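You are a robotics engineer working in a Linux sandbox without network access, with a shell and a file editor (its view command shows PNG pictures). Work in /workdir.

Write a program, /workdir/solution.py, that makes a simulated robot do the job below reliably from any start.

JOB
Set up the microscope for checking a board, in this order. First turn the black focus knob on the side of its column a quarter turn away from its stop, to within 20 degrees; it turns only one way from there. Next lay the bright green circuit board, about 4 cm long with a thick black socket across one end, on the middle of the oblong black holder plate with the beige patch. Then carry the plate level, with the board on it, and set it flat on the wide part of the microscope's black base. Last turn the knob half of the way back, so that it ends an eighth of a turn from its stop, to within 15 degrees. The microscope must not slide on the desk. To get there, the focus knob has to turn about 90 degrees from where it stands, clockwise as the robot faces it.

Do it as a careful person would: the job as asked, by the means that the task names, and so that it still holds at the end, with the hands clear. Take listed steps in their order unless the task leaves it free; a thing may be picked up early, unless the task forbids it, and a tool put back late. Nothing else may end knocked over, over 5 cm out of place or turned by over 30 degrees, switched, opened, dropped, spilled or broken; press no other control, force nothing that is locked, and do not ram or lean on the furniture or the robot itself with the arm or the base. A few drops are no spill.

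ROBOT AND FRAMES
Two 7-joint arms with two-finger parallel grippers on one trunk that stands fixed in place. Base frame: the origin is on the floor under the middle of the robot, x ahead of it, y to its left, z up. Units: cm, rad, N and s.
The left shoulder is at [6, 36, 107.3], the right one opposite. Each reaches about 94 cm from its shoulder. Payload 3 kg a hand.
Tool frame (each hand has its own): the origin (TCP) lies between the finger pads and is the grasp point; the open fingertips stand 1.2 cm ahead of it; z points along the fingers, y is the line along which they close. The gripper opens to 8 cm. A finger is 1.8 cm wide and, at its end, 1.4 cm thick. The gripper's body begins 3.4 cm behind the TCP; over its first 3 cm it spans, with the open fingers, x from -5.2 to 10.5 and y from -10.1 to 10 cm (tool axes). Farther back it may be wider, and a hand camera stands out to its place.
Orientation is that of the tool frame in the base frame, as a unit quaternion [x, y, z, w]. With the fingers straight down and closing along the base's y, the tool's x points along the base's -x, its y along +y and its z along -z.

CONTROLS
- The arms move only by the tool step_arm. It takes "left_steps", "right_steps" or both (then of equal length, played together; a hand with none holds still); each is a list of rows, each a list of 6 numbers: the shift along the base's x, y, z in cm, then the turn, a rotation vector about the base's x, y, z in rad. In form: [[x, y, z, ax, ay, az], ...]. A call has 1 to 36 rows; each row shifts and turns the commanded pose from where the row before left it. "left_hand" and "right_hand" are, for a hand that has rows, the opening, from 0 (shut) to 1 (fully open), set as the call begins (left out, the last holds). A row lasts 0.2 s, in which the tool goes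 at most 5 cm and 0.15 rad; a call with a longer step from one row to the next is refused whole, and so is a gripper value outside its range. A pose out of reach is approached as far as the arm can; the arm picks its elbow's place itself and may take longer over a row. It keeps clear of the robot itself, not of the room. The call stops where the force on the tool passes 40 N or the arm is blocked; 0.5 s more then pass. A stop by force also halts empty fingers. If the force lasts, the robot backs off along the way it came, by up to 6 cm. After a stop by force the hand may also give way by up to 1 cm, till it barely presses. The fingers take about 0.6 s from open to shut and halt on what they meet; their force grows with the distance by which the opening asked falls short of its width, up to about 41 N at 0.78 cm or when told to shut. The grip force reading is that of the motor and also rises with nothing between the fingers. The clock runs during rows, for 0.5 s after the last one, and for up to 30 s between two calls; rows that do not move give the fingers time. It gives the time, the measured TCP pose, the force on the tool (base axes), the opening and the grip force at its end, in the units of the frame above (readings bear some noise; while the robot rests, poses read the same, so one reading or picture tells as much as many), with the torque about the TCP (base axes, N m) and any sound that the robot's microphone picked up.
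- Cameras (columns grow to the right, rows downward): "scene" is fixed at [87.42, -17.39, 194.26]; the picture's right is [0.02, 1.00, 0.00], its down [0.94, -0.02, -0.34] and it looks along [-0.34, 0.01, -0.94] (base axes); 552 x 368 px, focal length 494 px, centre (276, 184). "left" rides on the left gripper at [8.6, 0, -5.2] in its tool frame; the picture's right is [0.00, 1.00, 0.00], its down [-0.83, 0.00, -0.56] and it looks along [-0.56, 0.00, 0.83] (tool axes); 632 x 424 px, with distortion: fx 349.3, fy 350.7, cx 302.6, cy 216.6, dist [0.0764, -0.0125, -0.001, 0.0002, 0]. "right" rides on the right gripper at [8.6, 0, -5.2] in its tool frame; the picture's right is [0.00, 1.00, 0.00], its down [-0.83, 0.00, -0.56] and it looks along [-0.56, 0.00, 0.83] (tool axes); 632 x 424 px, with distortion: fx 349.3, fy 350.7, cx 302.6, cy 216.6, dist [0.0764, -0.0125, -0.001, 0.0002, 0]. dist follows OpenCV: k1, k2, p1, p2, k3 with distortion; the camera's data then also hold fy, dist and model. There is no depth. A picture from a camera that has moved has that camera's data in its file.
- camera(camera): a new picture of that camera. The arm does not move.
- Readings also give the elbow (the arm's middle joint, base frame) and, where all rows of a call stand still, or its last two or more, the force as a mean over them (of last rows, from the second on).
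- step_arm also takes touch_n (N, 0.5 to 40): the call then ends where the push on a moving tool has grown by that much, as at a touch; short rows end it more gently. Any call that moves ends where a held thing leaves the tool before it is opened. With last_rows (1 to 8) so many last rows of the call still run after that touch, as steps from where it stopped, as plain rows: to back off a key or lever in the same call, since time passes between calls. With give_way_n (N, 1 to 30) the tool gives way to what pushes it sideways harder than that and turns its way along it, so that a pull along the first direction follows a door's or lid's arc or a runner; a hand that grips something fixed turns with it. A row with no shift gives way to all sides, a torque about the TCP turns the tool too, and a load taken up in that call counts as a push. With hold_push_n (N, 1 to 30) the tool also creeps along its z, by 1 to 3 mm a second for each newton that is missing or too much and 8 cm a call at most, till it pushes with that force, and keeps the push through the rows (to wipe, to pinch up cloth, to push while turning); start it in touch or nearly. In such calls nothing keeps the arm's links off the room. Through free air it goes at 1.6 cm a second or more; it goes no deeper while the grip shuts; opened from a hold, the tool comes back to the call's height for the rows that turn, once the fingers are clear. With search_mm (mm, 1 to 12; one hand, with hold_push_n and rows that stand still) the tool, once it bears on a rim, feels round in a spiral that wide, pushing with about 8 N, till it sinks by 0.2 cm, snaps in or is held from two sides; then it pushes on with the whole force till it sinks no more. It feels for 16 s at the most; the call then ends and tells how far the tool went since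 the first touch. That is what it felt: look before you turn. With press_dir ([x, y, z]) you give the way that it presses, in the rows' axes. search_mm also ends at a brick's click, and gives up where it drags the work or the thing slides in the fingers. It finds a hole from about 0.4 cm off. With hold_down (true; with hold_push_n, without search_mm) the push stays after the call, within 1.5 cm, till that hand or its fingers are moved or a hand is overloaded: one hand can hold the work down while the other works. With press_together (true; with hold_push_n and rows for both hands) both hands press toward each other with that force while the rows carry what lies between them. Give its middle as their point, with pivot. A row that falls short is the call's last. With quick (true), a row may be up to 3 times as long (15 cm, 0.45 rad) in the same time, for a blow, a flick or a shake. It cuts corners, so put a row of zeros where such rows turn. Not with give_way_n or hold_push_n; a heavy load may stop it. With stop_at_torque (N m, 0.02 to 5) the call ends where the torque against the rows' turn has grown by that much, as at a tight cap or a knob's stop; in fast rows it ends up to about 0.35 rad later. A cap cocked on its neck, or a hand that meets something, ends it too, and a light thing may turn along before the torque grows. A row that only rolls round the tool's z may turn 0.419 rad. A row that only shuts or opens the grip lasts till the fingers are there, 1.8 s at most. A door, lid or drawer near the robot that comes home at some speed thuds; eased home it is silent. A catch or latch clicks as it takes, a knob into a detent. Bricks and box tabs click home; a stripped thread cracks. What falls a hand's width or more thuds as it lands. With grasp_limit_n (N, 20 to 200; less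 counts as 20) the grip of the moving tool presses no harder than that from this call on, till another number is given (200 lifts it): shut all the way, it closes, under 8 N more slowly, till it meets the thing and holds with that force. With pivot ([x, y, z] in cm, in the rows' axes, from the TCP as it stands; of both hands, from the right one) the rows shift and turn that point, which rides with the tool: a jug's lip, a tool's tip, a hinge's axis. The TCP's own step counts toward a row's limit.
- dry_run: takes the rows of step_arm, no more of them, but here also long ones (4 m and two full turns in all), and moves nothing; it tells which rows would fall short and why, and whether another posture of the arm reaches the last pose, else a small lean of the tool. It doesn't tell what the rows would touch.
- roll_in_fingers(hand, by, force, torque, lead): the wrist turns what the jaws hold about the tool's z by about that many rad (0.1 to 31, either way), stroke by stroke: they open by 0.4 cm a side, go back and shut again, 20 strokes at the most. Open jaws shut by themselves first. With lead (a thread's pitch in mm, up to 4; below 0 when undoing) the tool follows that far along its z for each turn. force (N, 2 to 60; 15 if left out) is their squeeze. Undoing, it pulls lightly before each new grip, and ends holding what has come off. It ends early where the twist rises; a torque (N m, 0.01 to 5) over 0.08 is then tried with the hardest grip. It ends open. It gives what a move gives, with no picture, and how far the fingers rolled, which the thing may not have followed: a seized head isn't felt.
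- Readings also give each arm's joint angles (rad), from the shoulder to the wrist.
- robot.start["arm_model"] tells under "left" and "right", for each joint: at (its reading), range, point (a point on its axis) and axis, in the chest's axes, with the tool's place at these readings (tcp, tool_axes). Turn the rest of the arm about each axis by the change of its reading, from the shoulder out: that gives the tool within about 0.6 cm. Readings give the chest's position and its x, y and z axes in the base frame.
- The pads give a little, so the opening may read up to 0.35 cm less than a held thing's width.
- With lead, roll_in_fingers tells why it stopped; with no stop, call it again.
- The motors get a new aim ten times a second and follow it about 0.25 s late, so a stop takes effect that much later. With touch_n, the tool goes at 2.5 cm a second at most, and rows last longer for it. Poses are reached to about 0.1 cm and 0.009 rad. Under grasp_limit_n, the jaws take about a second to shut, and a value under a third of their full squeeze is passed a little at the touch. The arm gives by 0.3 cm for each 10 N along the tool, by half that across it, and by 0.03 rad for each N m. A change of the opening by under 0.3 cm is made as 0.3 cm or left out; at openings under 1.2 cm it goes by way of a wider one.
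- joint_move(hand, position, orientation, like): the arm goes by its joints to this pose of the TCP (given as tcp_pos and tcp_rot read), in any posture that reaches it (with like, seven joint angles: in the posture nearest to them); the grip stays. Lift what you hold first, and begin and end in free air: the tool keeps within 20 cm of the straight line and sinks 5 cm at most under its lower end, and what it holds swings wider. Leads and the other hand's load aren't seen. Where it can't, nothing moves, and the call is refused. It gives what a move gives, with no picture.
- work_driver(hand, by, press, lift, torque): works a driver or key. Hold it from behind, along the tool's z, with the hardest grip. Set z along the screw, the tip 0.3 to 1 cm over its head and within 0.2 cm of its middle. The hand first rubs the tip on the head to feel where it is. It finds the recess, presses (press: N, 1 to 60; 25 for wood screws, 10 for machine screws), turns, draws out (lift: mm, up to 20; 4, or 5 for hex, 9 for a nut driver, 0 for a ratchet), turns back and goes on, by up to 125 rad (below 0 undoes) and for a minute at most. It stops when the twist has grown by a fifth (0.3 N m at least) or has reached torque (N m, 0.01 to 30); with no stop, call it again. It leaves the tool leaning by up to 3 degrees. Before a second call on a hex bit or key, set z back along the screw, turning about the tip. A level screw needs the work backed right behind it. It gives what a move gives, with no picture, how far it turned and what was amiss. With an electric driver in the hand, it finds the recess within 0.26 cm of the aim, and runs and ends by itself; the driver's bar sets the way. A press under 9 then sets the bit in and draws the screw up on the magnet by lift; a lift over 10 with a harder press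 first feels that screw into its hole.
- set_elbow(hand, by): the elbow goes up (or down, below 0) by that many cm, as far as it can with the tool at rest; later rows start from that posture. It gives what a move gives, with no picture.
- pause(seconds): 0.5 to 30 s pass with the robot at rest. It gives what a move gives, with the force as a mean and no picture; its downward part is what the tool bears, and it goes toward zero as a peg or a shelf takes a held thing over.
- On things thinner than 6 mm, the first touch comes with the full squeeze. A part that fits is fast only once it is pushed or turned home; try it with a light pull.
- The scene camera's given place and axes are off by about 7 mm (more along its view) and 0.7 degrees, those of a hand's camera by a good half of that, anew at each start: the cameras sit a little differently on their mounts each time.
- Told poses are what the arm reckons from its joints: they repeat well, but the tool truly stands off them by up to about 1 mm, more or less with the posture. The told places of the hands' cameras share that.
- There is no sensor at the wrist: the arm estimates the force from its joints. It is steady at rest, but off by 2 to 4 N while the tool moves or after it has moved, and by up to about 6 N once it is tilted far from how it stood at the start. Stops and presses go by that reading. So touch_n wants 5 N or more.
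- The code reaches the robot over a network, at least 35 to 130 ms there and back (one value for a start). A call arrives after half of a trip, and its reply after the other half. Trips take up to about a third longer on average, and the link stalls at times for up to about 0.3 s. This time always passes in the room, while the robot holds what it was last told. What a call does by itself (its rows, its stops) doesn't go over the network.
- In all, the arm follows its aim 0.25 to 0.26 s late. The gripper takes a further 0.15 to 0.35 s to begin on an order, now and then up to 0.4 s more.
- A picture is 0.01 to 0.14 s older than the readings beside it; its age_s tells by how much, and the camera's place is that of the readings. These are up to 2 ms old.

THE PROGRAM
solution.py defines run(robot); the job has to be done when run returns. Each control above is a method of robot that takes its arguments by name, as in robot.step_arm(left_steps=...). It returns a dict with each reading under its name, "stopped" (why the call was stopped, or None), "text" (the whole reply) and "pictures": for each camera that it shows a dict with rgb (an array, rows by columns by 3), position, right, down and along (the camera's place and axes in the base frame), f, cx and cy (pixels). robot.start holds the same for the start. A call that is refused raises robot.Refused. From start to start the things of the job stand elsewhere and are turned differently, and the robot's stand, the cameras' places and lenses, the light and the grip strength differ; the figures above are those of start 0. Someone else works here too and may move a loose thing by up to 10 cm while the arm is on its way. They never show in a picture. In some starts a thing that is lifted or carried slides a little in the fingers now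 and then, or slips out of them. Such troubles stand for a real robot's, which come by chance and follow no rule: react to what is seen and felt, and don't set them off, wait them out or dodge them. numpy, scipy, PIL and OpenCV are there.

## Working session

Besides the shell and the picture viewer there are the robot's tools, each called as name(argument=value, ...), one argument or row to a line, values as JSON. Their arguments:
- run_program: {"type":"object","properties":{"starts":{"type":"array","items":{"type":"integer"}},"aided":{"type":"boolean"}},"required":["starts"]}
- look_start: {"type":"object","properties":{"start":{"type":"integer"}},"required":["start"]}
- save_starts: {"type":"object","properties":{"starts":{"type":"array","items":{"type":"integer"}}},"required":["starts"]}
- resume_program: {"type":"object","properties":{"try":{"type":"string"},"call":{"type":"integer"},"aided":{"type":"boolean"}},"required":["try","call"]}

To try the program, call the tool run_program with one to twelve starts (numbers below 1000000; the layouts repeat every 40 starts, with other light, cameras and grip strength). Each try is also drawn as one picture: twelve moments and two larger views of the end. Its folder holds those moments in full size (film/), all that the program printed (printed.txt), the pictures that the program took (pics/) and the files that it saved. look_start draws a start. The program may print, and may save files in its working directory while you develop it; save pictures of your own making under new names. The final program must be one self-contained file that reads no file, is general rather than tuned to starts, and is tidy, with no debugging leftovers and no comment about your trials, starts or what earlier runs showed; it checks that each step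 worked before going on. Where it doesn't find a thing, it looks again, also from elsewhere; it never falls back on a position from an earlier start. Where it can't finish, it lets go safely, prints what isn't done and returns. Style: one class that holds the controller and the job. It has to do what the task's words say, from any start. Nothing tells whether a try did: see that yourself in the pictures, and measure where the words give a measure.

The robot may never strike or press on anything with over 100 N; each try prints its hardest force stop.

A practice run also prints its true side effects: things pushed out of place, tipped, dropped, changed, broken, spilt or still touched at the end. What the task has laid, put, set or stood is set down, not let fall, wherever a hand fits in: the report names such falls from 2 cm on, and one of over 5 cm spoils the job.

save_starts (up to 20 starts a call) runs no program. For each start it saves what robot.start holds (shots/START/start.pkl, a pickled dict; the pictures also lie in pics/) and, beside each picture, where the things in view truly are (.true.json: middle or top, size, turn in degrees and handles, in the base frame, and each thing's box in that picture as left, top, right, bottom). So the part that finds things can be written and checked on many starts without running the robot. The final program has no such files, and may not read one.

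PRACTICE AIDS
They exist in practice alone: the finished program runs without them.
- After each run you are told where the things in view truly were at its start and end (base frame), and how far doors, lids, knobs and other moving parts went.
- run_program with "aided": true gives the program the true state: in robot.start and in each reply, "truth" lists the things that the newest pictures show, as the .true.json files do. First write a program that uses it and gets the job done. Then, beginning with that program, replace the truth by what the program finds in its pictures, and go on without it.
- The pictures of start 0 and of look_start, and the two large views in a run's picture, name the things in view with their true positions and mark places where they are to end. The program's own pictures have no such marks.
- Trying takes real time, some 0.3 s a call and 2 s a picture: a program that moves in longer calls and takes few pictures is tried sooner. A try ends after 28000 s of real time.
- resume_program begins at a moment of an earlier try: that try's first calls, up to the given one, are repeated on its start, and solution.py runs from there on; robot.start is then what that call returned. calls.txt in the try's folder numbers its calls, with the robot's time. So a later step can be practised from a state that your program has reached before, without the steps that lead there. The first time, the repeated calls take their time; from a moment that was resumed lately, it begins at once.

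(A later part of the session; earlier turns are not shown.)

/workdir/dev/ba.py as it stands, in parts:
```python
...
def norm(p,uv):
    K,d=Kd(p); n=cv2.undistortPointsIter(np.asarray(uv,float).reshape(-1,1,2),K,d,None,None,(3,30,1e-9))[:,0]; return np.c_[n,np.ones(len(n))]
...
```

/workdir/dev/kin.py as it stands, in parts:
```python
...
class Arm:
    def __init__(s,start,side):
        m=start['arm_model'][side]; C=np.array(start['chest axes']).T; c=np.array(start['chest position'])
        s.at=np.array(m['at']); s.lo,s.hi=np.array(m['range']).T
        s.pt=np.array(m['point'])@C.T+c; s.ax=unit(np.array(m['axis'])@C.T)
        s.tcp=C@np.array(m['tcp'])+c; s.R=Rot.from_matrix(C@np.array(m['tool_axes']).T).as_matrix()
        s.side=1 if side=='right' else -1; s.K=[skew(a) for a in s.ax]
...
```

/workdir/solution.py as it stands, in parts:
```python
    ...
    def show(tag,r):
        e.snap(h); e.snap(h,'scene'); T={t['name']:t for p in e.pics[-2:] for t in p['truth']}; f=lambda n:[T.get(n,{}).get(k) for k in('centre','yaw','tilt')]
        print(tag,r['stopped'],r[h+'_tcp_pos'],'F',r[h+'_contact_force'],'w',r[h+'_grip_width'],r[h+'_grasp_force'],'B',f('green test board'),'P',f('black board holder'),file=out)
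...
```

View /workdir/pics/v.png

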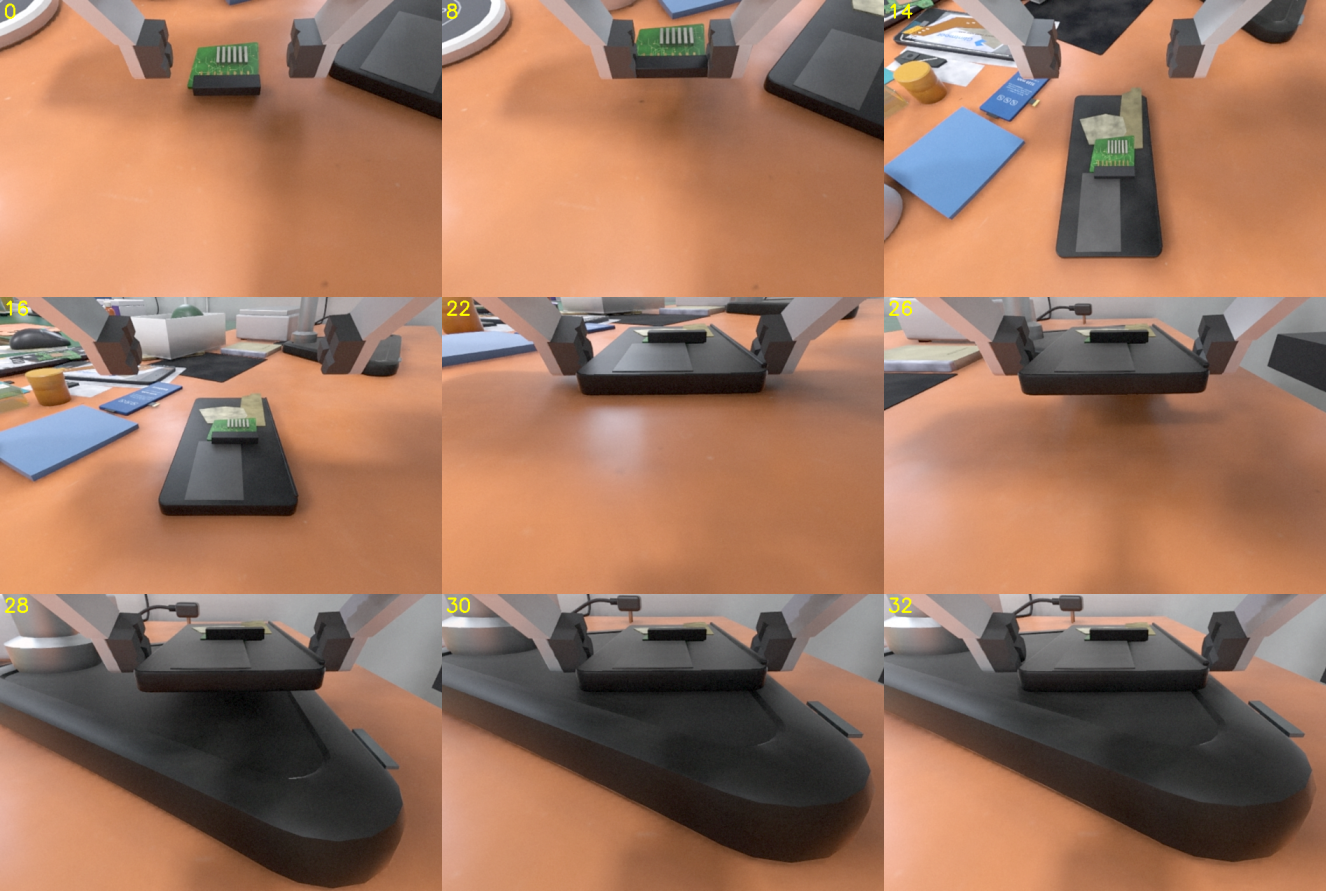

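```bash
cd /workdir/dev && cat > p1_geometry.py <<'E'
"""Sets up the stereo microscope: knob a quarter turn, board on plate, plate on base, knob half back.

Things are found by colour patterns, measured by fitting the outlines of their shapes to the hand
cameras' pictures, and reached on paths that are checked against a model of the arms and the desk.
Lengths are in cm, angles in rad unless a name says degrees; a pose is a 4 x 4 matrix.
"""
from itertools import product
from types import SimpleNamespace

import cv2
import numpy as np
from scipy import ndimage
from scipy.spatial import ConvexHull
from scipy.spatial.transform import Rotation

HANDS = ("left", "right")
X, Y, Z = np.eye(3)
STILL = [0.0] * 6

USUAL_DESK_HEIGHT = 76.0        # a first guess; pictures and touch correct it
TIP = 1.2                       # from the TCP to the fingertips
PAD = 0.85                      # half of a finger's width
FULL_OPENING = 8.0

# The microscope's frame: on the desk under the column, x toward the eyepieces, the knob toward -y.
BASE_TOP = 1.6
KNOB = np.array([0.0, -4.55, 20.0])
KNOB_WIDTH = 4.1
RISE_PER_DEGREE = 1 / 60        # the knob and the head climb the column as the knob turns
PLATE_SPOT = 10.7               # x of the plate's middle on the wide part of the base

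# The plate's frame: under its middle, x toward the beige patch.
PLATE_SIZE = np.array([14.7, 7.15, 0.8])
PLATE_MIDDLE = np.array([0.0, 0.2, PLATE_SIZE[2]])      # of the free top, beside the raised edge

# The board's frame: under its middle, x toward the socket.
SOCKET = np.array([1.72, 0.08, 0.0])
SOCKET_SIZE = np.array([0.85, 3.12, 0.7])


# ---------------------------------------------------------------- geometry

def unit(v):
    return v / np.linalg.norm(v, axis=-1, keepdims=True)


def pose(position=(0, 0, 0), turn=(0, 0, 0)):
    """The pose with this position and rotation vector."""
    result = np.eye(4)
    result[:3, :3] = Rotation.from_rotvec(turn).as_matrix()
    result[:3, 3] = position
    return result


def facing(position, z, y):
    """The pose at a position with these z and y axes."""
    result = pose(position)
    result[:3, :3] = np.stack([np.cross(y, z), y, z], 1)
    return result


def shifted(frame, shift):
    return pose(shift) @ frame


def inverse(frame):
    return np.linalg.inv(frame)


def carry(frame, points):
    """Points given in a frame (or in each of many), in the axes that the frame is given in."""
    return points @ np.swapaxes(frame[..., :3, :3], -1, -2) + frame[..., None, :3, 3]


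def heading(frame):
    return np.arctan2(frame[1, 0], frame[0, 0])


def wrapped(angle):
    return (angle + np.pi) % (2 * np.pi) - np.pi


def difference(start, end):
    """Shift and rotation vector, in base axes, that lead from start to end (or many of them)."""
    turn = end[..., :3, :3] @ np.swapaxes(start[..., :3, :3], -1, -2)
    vector = Rotation.from_matrix(turn.reshape(-1, 3, 3)).as_rotvec().reshape(turn.shape[:-1])
    return end[..., :3, 3] - start[..., :3, 3], vector


def gap(start, end):
    """Distance and angle between two poses."""
    return tuple(np.linalg.norm(part, axis=-1) for part in difference(start, end))


def between(keys, step, turn):
    """Fills in paths (n, k, 4, 4) with evenly spaced poses; also gives the keys' new indices."""
    poses, indices = [keys[:, 0]], [0]
    for k in range(keys.shape[1] - 1):
        start = keys[:, k]
        shift, vector = difference(start, keys[:, k + 1])
        count = int(max(np.linalg.norm(shift, axis=1).max() / step,
                        np.linalg.norm(vector, axis=1).max() / turn)) + 1
        for share in np.arange(1, count + 1) / count:
            filled = start.copy()
            filled[:, :3, :3] = Rotation.from_rotvec(vector * share).as_matrix() @ start[:, :3, :3]
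            filled[:, :3, 3] += shift * share
            poses.append(filled)
        indices.append(len(poses) - 1)
    return np.stack(poses, 1), indices


def lattice(*axes):
    """All points whose coordinates are taken from these lists."""
    return np.array(list(product(*axes)), float)


def to_box(points, middle, half):
    beyond = np.abs(points - middle) - half
    return np.linalg.norm(np.maximum(beyond, 0), axis=-1) + np.minimum(beyond.max(-1), 0)


def to_drum(points, x, y, radius, bottom, top):
    side = np.hypot(points[..., 0] - x, points[..., 1] - y) - radius
    end = np.maximum(bottom - points[..., 2], points[..., 2] - top)
    return np.hypot(np.maximum(side, 0), np.maximum(end, 0)) + np.minimum(np.maximum(side, end), 0)


def to_rod(points, start, end, radius):
    start, span = np.array(start), np.subtract(end, start)
    share = np.clip((points - start) @ span / (span @ span), 0, 1)
    return np.linalg.norm(points - start - share[..., None] * span, axis=-1) - radius


def outside_base(points):
    """How far points of the microscope's frame lie outside its base, seen from above."""
    x, y = points[..., 0], np.abs(points[..., 1])
    return np.max([x - 15.9, -2.9 - x, y - 14.2, 0.843 * y - 0.538 * x - 5.05], 0)


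def to_microscope(points, rise):
    """Distance of points of the microscope's frame from all of it above the base but the knob."""
    head = points - rise * Z
    return np.min([to_drum(points, 0, 0, 1.5, 0, 33.6),
                   to_drum(points, 0, 0, 2.3, 0, 3.2),
                   to_box(head, (0, 0, 20), (2.55, 2.55, 3)),
                   to_box(head, (4, 0.3, 19.3), (3, 1.5, 1.2)),
                   to_drum(head, 9.3, 0.73, 4.2, 12.2, 14.2),
                   to_drum(head, 9.3, 0.73, 3.8, 13, 27.1),
                   to_rod(head, (10.5, 3.3, 26.3), (15.7, 3.9, 31.9), 1.8),
                   to_rod(head, (10.5, -1.85, 26.3), (15.7, -2.45, 31.9), 1.8)], 0)


# ---------------------------------------------------------------- the arms

def beads(start, end, count, radius):
    return np.c_[np.linspace(start, end, count), np.full(count, radius)]


# Spheres (x, y, z, radius) that cover the hand, its camera and the wrist, in the tool's frame.
HAND_SPHERES = np.vstack(
    [beads((x, -8.9, -4.7), (x, 8.9, -4.7), 9, 1.3) for x in (-1, 1)]
    + [beads((0, -8, -7), (0, 8, -7), 7, 2.4), beads((0, -7.5, -11.5), (0, 7.5, -11.5), 4, 2.8),
       beads((-4.1, -1.1, -5.5), (-4.1, 1.1, -5.5), 2, 1.3),
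       beads((-4.1, -1.1, -7.5), (-4.1, 1.1, -7.5), 2, 1.3),
       beads((9.3, -1, -6.3), (9.3, 1, -6.3), 2, 1.8), beads((3.5, 0, -9), (7, 0, -7.3), 3, 1.0),
       beads((0, 0, -13), (0, 0, -15.5), 2, 4.9), beads((0, 0, -19), (0, 0, -25), 3, 5.4)])


def finger_spheres(opening):
    finger = np.array([[0, 0.7, 0.3, 0.9], [0, 1.4, -1.2, 1.0], [0, 1.9, -2.8, 1.1]])
    finger[:, 1] += opening / 2
    return np.vstack([finger, finger * [1, -1, 1, 1]])


def read_arm(start, hand):
    """The arm's joints in the base frame, from the robot's own model."""
    model = start["arm_model"][hand]
    chest = pose(start["chest position"])
    chest[:3, :3] = np.transpose(start["chest axes"])
    axes = unit(np.array(model["axis"]) @ chest[:3, :3].T)
    tool = pose(model["tcp"], Rotation.from_matrix(np.transpose(model["tool_axes"])).as_rotvec())
    low, high = np.transpose(model["range"])
    return SimpleNamespace(zero=np.array(model["at"]), low=low, high=high, axes=axes,
                           points=carry(chest, np.array(model["point"])), tool=chest @ tool,
                           skews=[np.cross(np.eye(3), axis) for axis in axes],
                           side=1 if hand == "left" else -1)


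def forward(arm, joints):
    """Tool poses, and the joints' points and axes, for postures (n, 7)."""
    frame = np.tile(np.eye(4), (len(joints), 1, 1))
    points, axes = [], []
    for j, skew in enumerate(arm.skews):
        turn = frame[:, :3, :3]
        points.append(turn @ arm.points[j] + frame[:, :3, 3])
        axes.append(turn @ arm.axes[j])
        angle = (joints[:, j] - arm.zero[j])[:, None, None]
        turn = turn @ (np.eye(3) + np.sin(angle) * skew + (1 - np.cos(angle)) * (skew @ skew))
        frame[:, :3, :3] = turn
        frame[:, :3, 3] = points[-1] - turn @ arm.points[j]
    return frame @ arm.tool, np.stack(points, 1), np.stack(axes, 1)


def solve(arm, goals, joints, rounds):
    """Moves postures toward tool poses by least joint motion, as the robot does; also the miss."""
    lever = 30.0
    for done in range(rounds + 1):
        tool, points, axes = forward(arm, joints)
        shift = goals[:, :3, 3] - tool[:, :3, 3]
        if done == rounds:
            twist = np.linalg.norm(goals[:, :3, :3] - tool[:, :3, :3], axis=(1, 2))
            return joints, np.linalg.norm(shift, axis=1) + 10 * twist
        error = np.c_[shift / lever, np.cross(tool[:, :3, :3], goals[:, :3, :3], axis=1).sum(2) / 2]
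        jacobian = np.concatenate([np.cross(axes, tool[:, None, :3, 3] - points) / lever, axes], 2)
        damping = (1e-4 + 0.05 * (error ** 2).sum(1))[:, None, None] * np.eye(6)
        step = jacobian @ np.linalg.solve(jacobian.transpose(0, 2, 1) @ jacobian + damping,
                                          error[..., None])
        joints = np.clip(joints + np.clip(step[..., 0], -0.4, 0.4), arm.low, arm.high)


LINK_RADII = np.array([5.2, 5.8, 3.6, 3.8, 5.2, 6, 6, 6.2, 6.2, 6.5])


def link_spheres(arm, points, axes):
    """Middles (n, 10, 3) of the spheres that cover forearm, elbow and upper arm."""
    wrist, elbow = points[:, 4], points[:, 3]
    along = axes[:, 4] * np.sign((axes[:, 4] * (wrist - elbow)).sum(1))[:, None]
    bulge = -arm.side * axes[:, 5]
    forearm = [wrist - back * along + out * bulge
               for back, out in ((0, 0), (0, 7), (8, 9), (13, 8), (18, 4), (22, 0), (29, 0))]
    return np.stack(forearm + [elbow + 5.5 * axes[:, 3], elbow - 5.5 * axes[:, 3],
                               0.7 * points[:, 2] + 0.3 * points[:, 1]], 1)

E
cat > p2_vision.py <<'E'

# ---------------------------------------------------------------- shapes of the things

DARK, PLAIN, LIGHT = -1, 0, 1


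def lathe(origin, axis, profile, sides=24):
    """Corners of a round body; the profile lists (distance along the axis, radius)."""
    axis = unit(np.array(axis, float))
    across = unit(np.cross(axis, Z if abs(axis[2]) < 0.99 else X))
    angles = np.arange(sides) * 2 * np.pi / sides
    ring = np.outer(np.cos(angles), across) + np.outer(np.sin(angles), np.cross(axis, across))
    return np.vstack([np.add(origin, along * axis) + radius * ring for along, radius in profile])


def slab(corners, bottom, top, radius=0.02, bevel=0.0):
    """Corners of a flat body whose outline runs round these points at some radius."""
    profile = [(bottom, radius - bevel), (bottom + bevel, radius),
               (top - bevel, radius), (top, radius - bevel)]
    return np.vstack([lathe((x, y, 0), Z, profile, 16) for x, y in corners])


def solid(corners, shade, rises=False):
    """A convex part of a thing, with its faces and the edges between them."""
    hull = ConvexHull(corners)
    face, k = np.divmod(np.arange(hull.neighbors.size), 3)
    edges = np.c_[hull.simplices[face, (k + 1) % 3], hull.simplices[face, (k + 2) % 3],
                  face, hull.neighbors[face, k]]
    return SimpleNamespace(corners=corners, faces=hull.equations, shade=shade, rises=rises,
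                           planes=np.unique(hull.equations.round(4), axis=0),
                           edges=edges[edges[:, 2] < edges[:, 3]], middle=corners.mean(0))


def microscope_parts():
    head = (9.31, 0.74, 0)
    fixed = [(np.vstack([slab(lattice([13.57], [-11.88, 11.88]), 0, 1.55, 2.32, 0.2),
                         slab(lattice([-0.81], [-3.05, 3.05]), 0, 1.55, 2.04, 0.2)]), DARK),
             (lathe((0, 0, 0), Z, [(1.5, 2.15), (2.8, 2.15), (3.2, 1.5)]), PLAIN),
             (lathe((0, 0, 0), Z, [(3.2, 1.49), (33.1, 1.49)]), PLAIN)]
    rising = [(slab(lattice([-2.23, 2.23], [-2.23, 2.23]), 17.05, 22.95, 0.3, 0.2), DARK),
              (lathe((0, 0, 20), -Y, [(3.87, 1.87), (4.06, 2.07), (4.6, 2.07), (4.8, 1.87)]), DARK),
              (lathe((0, 0, 20), -Y, [(2.5, 0.95), (3.87, 0.95)]), DARK),
              (slab(lattice([2.2, 6.5], [-0.96, 1.52]), 18.2, 20.57, 0.2, 0.12), DARK),
              (lathe(head, Z, [(12.6, 4.15), (14.17, 4.15)]), DARK),
              (lathe(head, Z, [(15.33, 3.53), (17.34, 3.53)]), DARK),
              (lathe(head, Z, [(14.17, 3.28), (22.5, 3.28)]), LIGHT),
              (lathe(head, Z, [(22.5, 3.28), (23.2, 3.79), (26.23, 3.79), (27.2, 2.82)]), LIGHT)]
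    for side in (-1, 1):
        top, down = (16.12, 0.73 + 3.16 * side, 32.42), (-0.64, -0.06 * side, -0.7)
        rising += [(lathe(top, down, [(0, 1.47), (2.57, 1.47)]), DARK),
                   (lathe(top, down, [(2.57, 1.29), (9.5, 1.29)]), LIGHT)]
    return [solid(*part) for part in fixed] + [solid(*part, rises=True) for part in rising]


def plate_parts():
    length, width, top = PLATE_SIZE
    body = lattice([0.6 - length / 2, length / 2 - 0.6], [0.6 - width / 2, width / 2 - 0.6])
    patch = [(1.32, 1.83), (4.12, 2.83), (4.76, 0.47), (4.4, -1.17), (2.79, -1.45), (1.37, -0.84)]
    tape = [(0.82, -1.12), (1.37, -0.78), (7.46, -1.14), (8.29, -2.09), (8.32, -3.12), (0.9, -2.78)]
    return [solid(slab(body, 0, top, 0.6, 0.1), DARK), solid(slab(patch, top, top + 0.05), LIGHT),
            solid(slab(tape, top, top + 0.03), LIGHT)]


def board_parts():
    card = [(-2.1, 1.87), (1.3, 1.78), (1.43, -1.82), (-1.68, -1.47)]
    socket = SOCKET[:2] + lattice([-0.5, 0.5], [-0.5, 0.5]) * SOCKET_SIZE[:2]
    return [solid(slab(card, 0, 0.16), PLAIN), solid(slab(socket, 0, SOCKET_SIZE[2]), DARK)]


# A pattern lists (colour, height, weight, points seen from above): what a thing looks like roughly.
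MICROSCOPE_PATTERN = [
    ("drab", 1.5, 2, [(x, y) for x, y in lattice(range(0, 16, 3), range(-12, 13, 3))
                      if outside_base(np.array([x, y])) < -1]),
    ("dark", 1.5, 2, [(14, -11), (14, 11), (14, -7), (14, 7), (10, -9), (10, 9), (6, -6), (6, 6),
                      (14.5, 0), (2, -4), (2, 4)]),
    ("desk", 0, 2, [(x, side * (0.64 * x + 9.5)) for x in range(0, 13, 3) for side in (-1, 1)]
     + [(19, y) for y in range(-12, 13, 6)]),
    ("drab", 13.5, 1, lattice([7, 11.5], [-1.5, 3])),
    ("dark", 20, 1, [(-1, -1), (-1, 1), (1, -1), (1, 1), (0, -3.5), (4, 0)]),
    ("white", 25, 2, lattice([7.5, 9.3, 11], [-1, 0.7, 2.5])),
    ("dark", 31.5, 1.5, [(15.3, -2.4), (15.3, 3.9)]),
    ("drab", 31.5, 0.5, [(0, 0)])]
PLATE_PATTERN = [
    ("grey", 0.8, 2, lattice([-6.3, -4.7, -3.1], [-2.5, -0.8, 0.8, 2.5])),
    ("dark", 0.8, 1, [(6, 0.5), (6, 2.3), (-6, -2.5), (-4, -2.5), (0, 2.8), (-1, -2.8)]),
    ("beige", 0.8, 2.5, [(3, 0), (3.5, 1.3), (3.8, 0), (3, 1), (3, -2), (4.7, -2), (6.3, -2.1)]),
    ("desk", 0.4, 2, np.vstack([lattice(range(-6, 7, 3), [-4.9, 4.9]),
                                lattice([-8.7, 9.2], [-1, 2])]))]
BOARD_PATTERN = [
    ("green", 0.2, 3, [(-1.6, 1.4), (-1.6, 0), (-1.2, -1), (-0.4, -1.1), (0.3, -1.1), (0.3, 0),
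                       (0.3, 1.3), (-0.6, 1.5)]),
    ("dark", 0.6, 1.5, lattice([1.75], [-1, 0, 1.1])),
    ("ground", 0.2, 2, np.vstack([lattice([-1.5, 0, 1.5], [-2.8, 2.8]),
                                  lattice([-3, 3.2], [-1.2, 1.2])]))]

# Edges of a dark finger pad: start, end and the way out of the pad, y counted from its inner face.
PAD_EDGES = np.array([[(0.83, 0.952, 0.98), (0.83, 0.954, -0.29), Y],
                      [(0.65, 0.808, -0.41), (-0.75, 0.803, -0.41), Y],
                      [(0.785, 0.1, 1.18), (0.785, 0.65, 1.18), Z],
                      [(-0.83, 0.1, -0.41), (-0.83, 0.55, -0.41), -X]])


# ---------------------------------------------------------------- pictures

def ramp(value, start, end):
    return np.clip((value - start) / (end - start), 0, 1)


def colour_maps(rgb):
    """How well each pixel fits each colour, with the orange desk as the measure of the light."""
    image = cv2.GaussianBlur(rgb.astype(np.float32), (0, 0), 0.7) + 1
    r, g, b = cv2.split(image)
    orange = (r > 90) & (b < 0.6 * r) & (g < 0.75 * r) & (g > 0.42 * r) & (g > b)
    if orange.mean() > 0.02:
        usual = np.array([200, 118, 74], np.float32)
        gain = usual / np.median(image[orange], 0)
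        r, g, b = cv2.split(image * np.sqrt(gain * gain.mean()))
    top, low = np.maximum(np.maximum(r, g), b), np.minimum(np.minimum(r, g), b)
    neutral = ramp(top - low - 0.15 * top, 28, 12)
    maps = {"desk": ramp(g / r, 0.86, 0.78) * ramp(r, 60, 90) * ramp(b / r, 0.18, 0.26)
            * ramp(b / g, 1.05, 0.95) * ramp(g / r, 0.35, 0.45),
            "orange": ramp(g / r, 0.72, 0.68) * ramp(r, 80, 110) * ramp(b / g, 0.9, 0.8),
            "dark": ramp(top, 95, 60) * neutral,
            "grey": ramp(top, 140, 105) * neutral,
            "white": ramp(low, 90, 130) * neutral,
            "drab": neutral,
            "beige": ramp(top, 70, 100) * ramp(g / r, 0.78, 0.86) * ramp(g / r, 1.15, 1.05)
            * ramp(b / g, 0.97, 0.9),
            "green": ramp(g / r, 0.92, 1.15) * ramp(b / g, 0.85, 0.68) * ramp(g, 45, 65)}
    maps["ground"] = np.maximum(np.maximum(maps["desk"], maps["grey"]), 0.6 * maps["beige"])
    return maps


def project(view, points, frame=None):
    """Pixels at which a view shows points; those far outside its field get pixels far off it."""
    frame = view.frame if frame is None else frame
    seen = (points - frame[:3, 3]) @ frame[:3, :3]
    depth = np.maximum(seen[..., 2], 0.5)
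    x, y = seen[..., 0] / depth, seen[..., 1] / depth
    k1, k2, p1, p2, k3 = view.dist
    square = np.minimum(x * x + y * y, 3)
    scale = 1 + square * (k1 + square * (k2 + square * k3))
    pixels = np.stack([x * scale + 2 * p1 * x * y + p2 * (square + 2 * x * x),
                       y * scale + 2 * p2 * x * y + p1 * (square + 2 * y * y)], -1)
    return np.where(seen[..., 2:] > 0.5, np.clip(pixels, -9, 9) * view.focal + view.centre, -9999)


def sample(image, pixels):
    """An image's values at a table of pixels; zero outside it."""
    return cv2.remap(image, pixels.astype(np.float32), None, cv2.INTER_LINEAR)


def ground(middle, reach, cell):
    """A square table of points on a level plane round a middle, its rows along x."""
    steps = np.arange(-int(reach / cell), int(reach / cell) + 1) * cell
    return middle + np.stack([*np.meshgrid(steps, steps, indexing="ij"),
                              np.zeros((len(steps),) * 2)], -1)


def colour_at(views, colour, points, unseen):
    """The mean fit of a colour at a table of points, over the views that show them."""
    total, count = 0.3 * unseen, 0.3
    for view in views:
        pixels = project(view, points)
        shown = sample(view.open, pixels)
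        total, count = total + shown * sample(view.colours[colour], pixels), count + shown
    return total / count


def match_pattern(views, pattern, middle, reach, cell, count=1):
    """The places within reach of a middle that look most like a pattern, as (score, pose)."""
    border = int(max(np.hypot(*np.transpose(part[3])).max() for part in pattern) / cell) + 2
    points = ground(middle, reach + border * cell, cell)
    size = len(points) - 2 * border
    layers = [colour_at(views, colour, points + height * Z, 0.35).astype(np.float32)
              for colour, height, _, _ in pattern]
    yaws = np.radians(np.arange(0, 360, 7.5))
    scores = np.zeros((len(yaws), size, size), np.float32)
    for score, yaw in zip(scores, yaws):
        turn = pose(turn=yaw * Z)[:2, :2]
        for layer, (_, _, weight, spots) in zip(layers, pattern):
            cells = np.rint(np.array(spots) @ turn.T / cell).astype(int) + border
            score += weight / len(cells) * sum(layer[i:i + size, j:j + size] for i, j in cells)
    best = scores.max(0) / sum(part[2] for part in pattern)
    peaks = np.argwhere(best == ndimage.maximum_filter(best, border | 1))
    peaks = sorted(map(tuple, peaks), key=lambda peak: -best[peak])[:count]
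    return [(best[i, j], pose(points[i + border, j + border], yaws[scores[:, i, j].argmax()] * Z))
            for i, j in peaks]


def first_hit(part, eye, rays):
    """How far rays from an eye go before they meet a part."""
    slope = rays @ part.planes[:, :3].T
    length = -(part.planes[:, :3] @ eye + part.planes[:, 3]) / np.where(slope == 0, 1e-9, slope)
    enter = np.where(slope < 0, length, 0).max(1)
    return np.where(enter < np.where(slope >= 0, length, np.inf).min(1), enter, np.inf)


def outline(parts, eye, rise, focal):
    """Points on the outlines of a thing's parts that an eye in its frame can see.

    Gives the points, the way along and out of each outline, whether the point rises with the
    head, and whether the picture gets lighter (1) or darker (-1) outward, or either (0).
    """
    found = []
    for part in parts:
        here = eye - part.rises * rise * Z
        front = part.faces[:, :3] @ here + part.faces[:, 3] > 0
        rim = part.edges[front[part.edges[:, 2]] != front[part.edges[:, 3]]]
        start = part.corners[rim[:, 0]]
        span = part.corners[rim[:, 1]] - start
        lengths = focal * np.linalg.norm(unit(start + span - here) - unit(start - here), axis=1)
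        marks = np.arange(2, lengths.sum(), 4)
        edge = np.searchsorted(lengths.cumsum(), marks)
        share = 1 - (lengths.cumsum()[edge] - marks) / lengths[edge]
        points, along = start[edge] + share[:, None] * span[edge], unit(span[edge])
        out = unit(np.cross(along, points - here))
        out *= np.sign((out * (points - part.middle)).sum(1))[:, None]
        distance = np.linalg.norm(points - here, axis=1)
        inner, outer = (unit(points - here + side * out * distance[:, None] * 2.5 / focal)
                        for side in (-1, 1))
        own = np.minimum(first_hit(part, here, inner), distance)
        visible, behind = np.ones(len(points), bool), np.full(len(points), np.inf)
        backdrop = np.full(len(points), 2)
        for other in parts:
            if other is not part:
                there = eye - other.rises * rise * Z
                beside = first_hit(other, there, outer)
                visible &= (first_hit(other, there, inner) > own - 0.02) & (beside > distance - 0.5)
                backdrop[beside < behind] = other.shade
                behind = np.minimum(behind, beside)
        contrast = np.where(part.shade == DARK, 1, np.where(backdrop == DARK, -1, 0))
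        found.append(np.c_[points, along, out, np.full(len(points), part.rises), contrast]
                     [visible & (backdrop != part.shade)])
    found = np.vstack(found)
    return found[:, :3], found[:, 3:6], found[:, 6:9], found[:, 9], found[:, 10]


def find_edges(view, frame, points, along, out, contrast, reach):
    """Looks across expected edges for real ones: their pixels, normals, and which were found."""
    pixels = project(view, points, frame)
    tangent = unit(project(view, points + 0.01 * along, frame) - pixels + 1e-9)
    normal = tangent[:, ::-1] * [1, -1]
    normal *= np.sign(((project(view, points + 0.01 * out, frame) - pixels) * normal).sum(1))[:, None]
    steps = np.arange(-reach - 1, reach + 1.1, 0.5)
    across = pixels[:, None] + normal[:, None] * steps[:, None]
    profile = sum(sample(view.smooth, across + side * tangent[:, None]) for side in (-1.5, 0, 1.5))
    slope = (profile[:, 2:] - profile[:, :-2]) / 3
    fitting = contrast[:, None] * (slope.max(2) + slope.min(2)) >= 0
    strength = np.sqrt((slope ** 2).mean(2)) * fitting * (sample(view.open, across)[:, 1:-1] > 0.99)
    before, peak, after = strength[:, :-2], strength[:, 1:-1], strength[:, 2:]
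    merit = ((peak >= before) & (peak > after) & (before > 0) & (after > 0)
             ) * np.minimum(peak, 15 + 0.2 * peak) * np.exp(-(steps[2:-2] / reach) ** 2)
    best = np.arange(len(points)), merit.argmax(1)
    bend = np.minimum(before[best] - 2 * peak[best] + after[best], -1e-6)
    offset = steps[2:-2][best[1]] + 0.25 * np.clip((before[best] - after[best]) / bend, -2, 2)
    return pixels + normal * offset[:, None], normal, (merit[best] > 0) & (peak[best] > 4)


def linearised(misses, values, reach):
    """Normal equations of a robust least squares step for a function that gives misses in pixels."""
    miss = misses(values)
    slopes = np.stack([misses(values + 1e-4 * step) - miss for step in np.eye(len(values))], 1) / 1e-4
    weights = 0.25 / (1 + (4 * miss / reach) ** 2)
    return slopes.T @ (slopes * weights[:, None]), slopes.T @ (weights * miss), miss


def moved(frame, change):
    return frame @ pose(change[:3], change[3:6])


def fit_shape(parts, start, rise, doubt, views, reaches):
    """Fits a thing's pose and its head's rise to views, each of which may be off by its own doubt.

    doubt is the spread of the first guess: shift and turn in the thing's axes, and rise.
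    Gives the pose, the rise and the share of the outline in view that lies on an edge.
    """
    prior = np.diag(np.r_[np.array(doubt, float) ** -2, np.zeros(6 * len(views))])
    for k, view in enumerate(views):
        prior[7 + 6 * k:13 + 6 * k, 7 + 6 * k:13 + 6 * k] = np.linalg.inv(view.doubt)
    values = np.zeros(len(prior))
    for reach in reaches:
        matrix, gradient, expected, met = prior.copy(), prior @ values, 20, 0
        for k, view in enumerate(views):
            own = np.r_[:7, 7 + 6 * k:13 + 6 * k]

            def camera(v):
                return inverse(moved(start, v)) @ moved(view.frame, v[7:])

            frame = camera(values[own])
            points, along, out, rises, contrast = outline(parts, frame[:3, 3], rise + values[6],
                                                          view.focal[0])
            if not len(points):
                continue
            points, lifts = points + rise * rises[:, None] * Z, rises[:, None] * Z
            placed = points + values[6] * lifts
            edges, normals, found = find_edges(view, frame, placed, along, out, contrast, reach)

            def misses(v):
                pixels = project(view, points + v[6] * lifts, camera(v))
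                return ((pixels - edges) * normals).sum(1)[found]

            square, slope, miss = linearised(misses, values[own], reach)
            matrix[np.ix_(own, own)] += square
            gradient[own] += slope
            expected += (sample(view.open, project(view, placed, frame)[None]) > 0.99).sum()
            met += (np.abs(miss) < 1.3).sum()
        values -= np.linalg.solve(matrix, gradient)
    return moved(start, values), rise + values[6], met / expected


def fit_mount(views, mount):
    """A hand camera's true pose in the tool's frame and its doubt, from the open fingers' pads."""
    shares = np.linspace(0, 1, 9)[:, None]
    points = np.vstack([start + shares * (end - start) for start, end, _ in PAD_EDGES])
    along = np.repeat(unit(PAD_EDGES[:, 1] - PAD_EDGES[:, 0]), len(shares), 0)
    points, along, out = (np.vstack([side, side * [1, -1, 1]]) for side in (
        points + FULL_OPENING / 2 * Y, along, np.repeat(PAD_EDGES[:, 2], len(shares), 0)))
    shifts = lattice(*[np.arange(-1.2, 1.21, 0.08)] * 2, np.arange(-1.8, 1.81, 0.15))
    inner, outer = (project(views[0], points + side * out - (shifts @ mount[:3, :3].T)[:, None], mount)
                    for side in (-0.09, 0.09))
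    shown = np.maximum(inner[..., 1], outer[..., 1]) < views[0].smooth.shape[0] - 2
    merit = 0
    for view in views:
        shade = np.log(view.smooth.mean(2) + 20)
        step = np.clip(sample(shade, outer) - sample(shade, inner), -0.5, 0.8)
        merit = merit + (step * shown).sum(1) / (shown.sum(1) + 15)
    values = np.r_[shifts[merit.argmax()], 0, 0, 0]
    prior = np.diag(np.array([0.3, 0.3, 0.5, 0.005, 0.005, 0.005]) ** -2)
    for reach in (6, 5, 4, 3, 2.5):
        matrix, gradient = prior.copy(), prior @ values
        for view in views:
            whole = SimpleNamespace(**{**vars(view), "open": np.ones_like(view.open)})
            edges, normals, found = find_edges(whole, moved(mount, values), points, along, out,
                                               np.ones(len(points)), reach)
            square, slope, _ = linearised(
                lambda v: ((project(view, points, moved(mount, v)) - edges) * normals).sum(1)[found],
                values, reach)
            matrix, gradient = matrix + square / len(views), gradient + slope / len(views)
        values = values - np.linalg.solve(matrix, gradient)
    return moved(mount, values), np.linalg.inv(matrix)


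def stereo_points(first, second):
    """Points on everything but the bare desk that two views side by side both show."""
    line = second.frame[:3, 3] - first.frame[:3, 3]
    if line @ first.frame[:3, 0] < 0:
        return stereo_points(second, first)
    down = unit(np.cross(first.frame[:3, 2], line))
    axes = np.stack([unit(line), down, np.cross(unit(line), down)])
    focal, (rows, columns), spare = first.focal[0], first.open.shape, 128
    u, v = np.meshgrid(np.arange(-spare, columns) - first.centre[0], np.arange(rows) - first.centre[1])
    rays = np.stack([u / focal, v / focal, np.ones_like(u)], -1) @ axes
    pixels = [project(view, view.frame[:3, 3] + 10 * rays) for view in (first, second)]
    images = [sample(view.smooth, p).astype(np.uint8) for view, p in zip((first, second), pixels)]
    matcher = cv2.StereoSGBM_create(16, spare - 16, 5, P1=600, P2=4800, disp12MaxDiff=1,
                                    uniquenessRatio=12, speckleWindowSize=120, speckleRange=1,
                                    mode=cv2.STEREO_SGBM_MODE_HH)
    disparity = matcher.compute(*images) / 16
    partner = np.stack(np.meshgrid(np.arange(u.shape[1]), np.arange(rows)), -1) \
        - disparity[..., None] * [1, 0]
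    usable = [sample(view.open * (1 - view.colours["desk"]), p)
              for view, p in zip((first, second), pixels)]
    good = (disparity >= 16) & (usable[0] > 0.9) & (sample(usable[1], partner) > 0.9)
    return first.frame[:3, 3] + rays[good] * (focal * np.linalg.norm(line) / disparity[good])[:, None]

E
```

```text
(no output)
```

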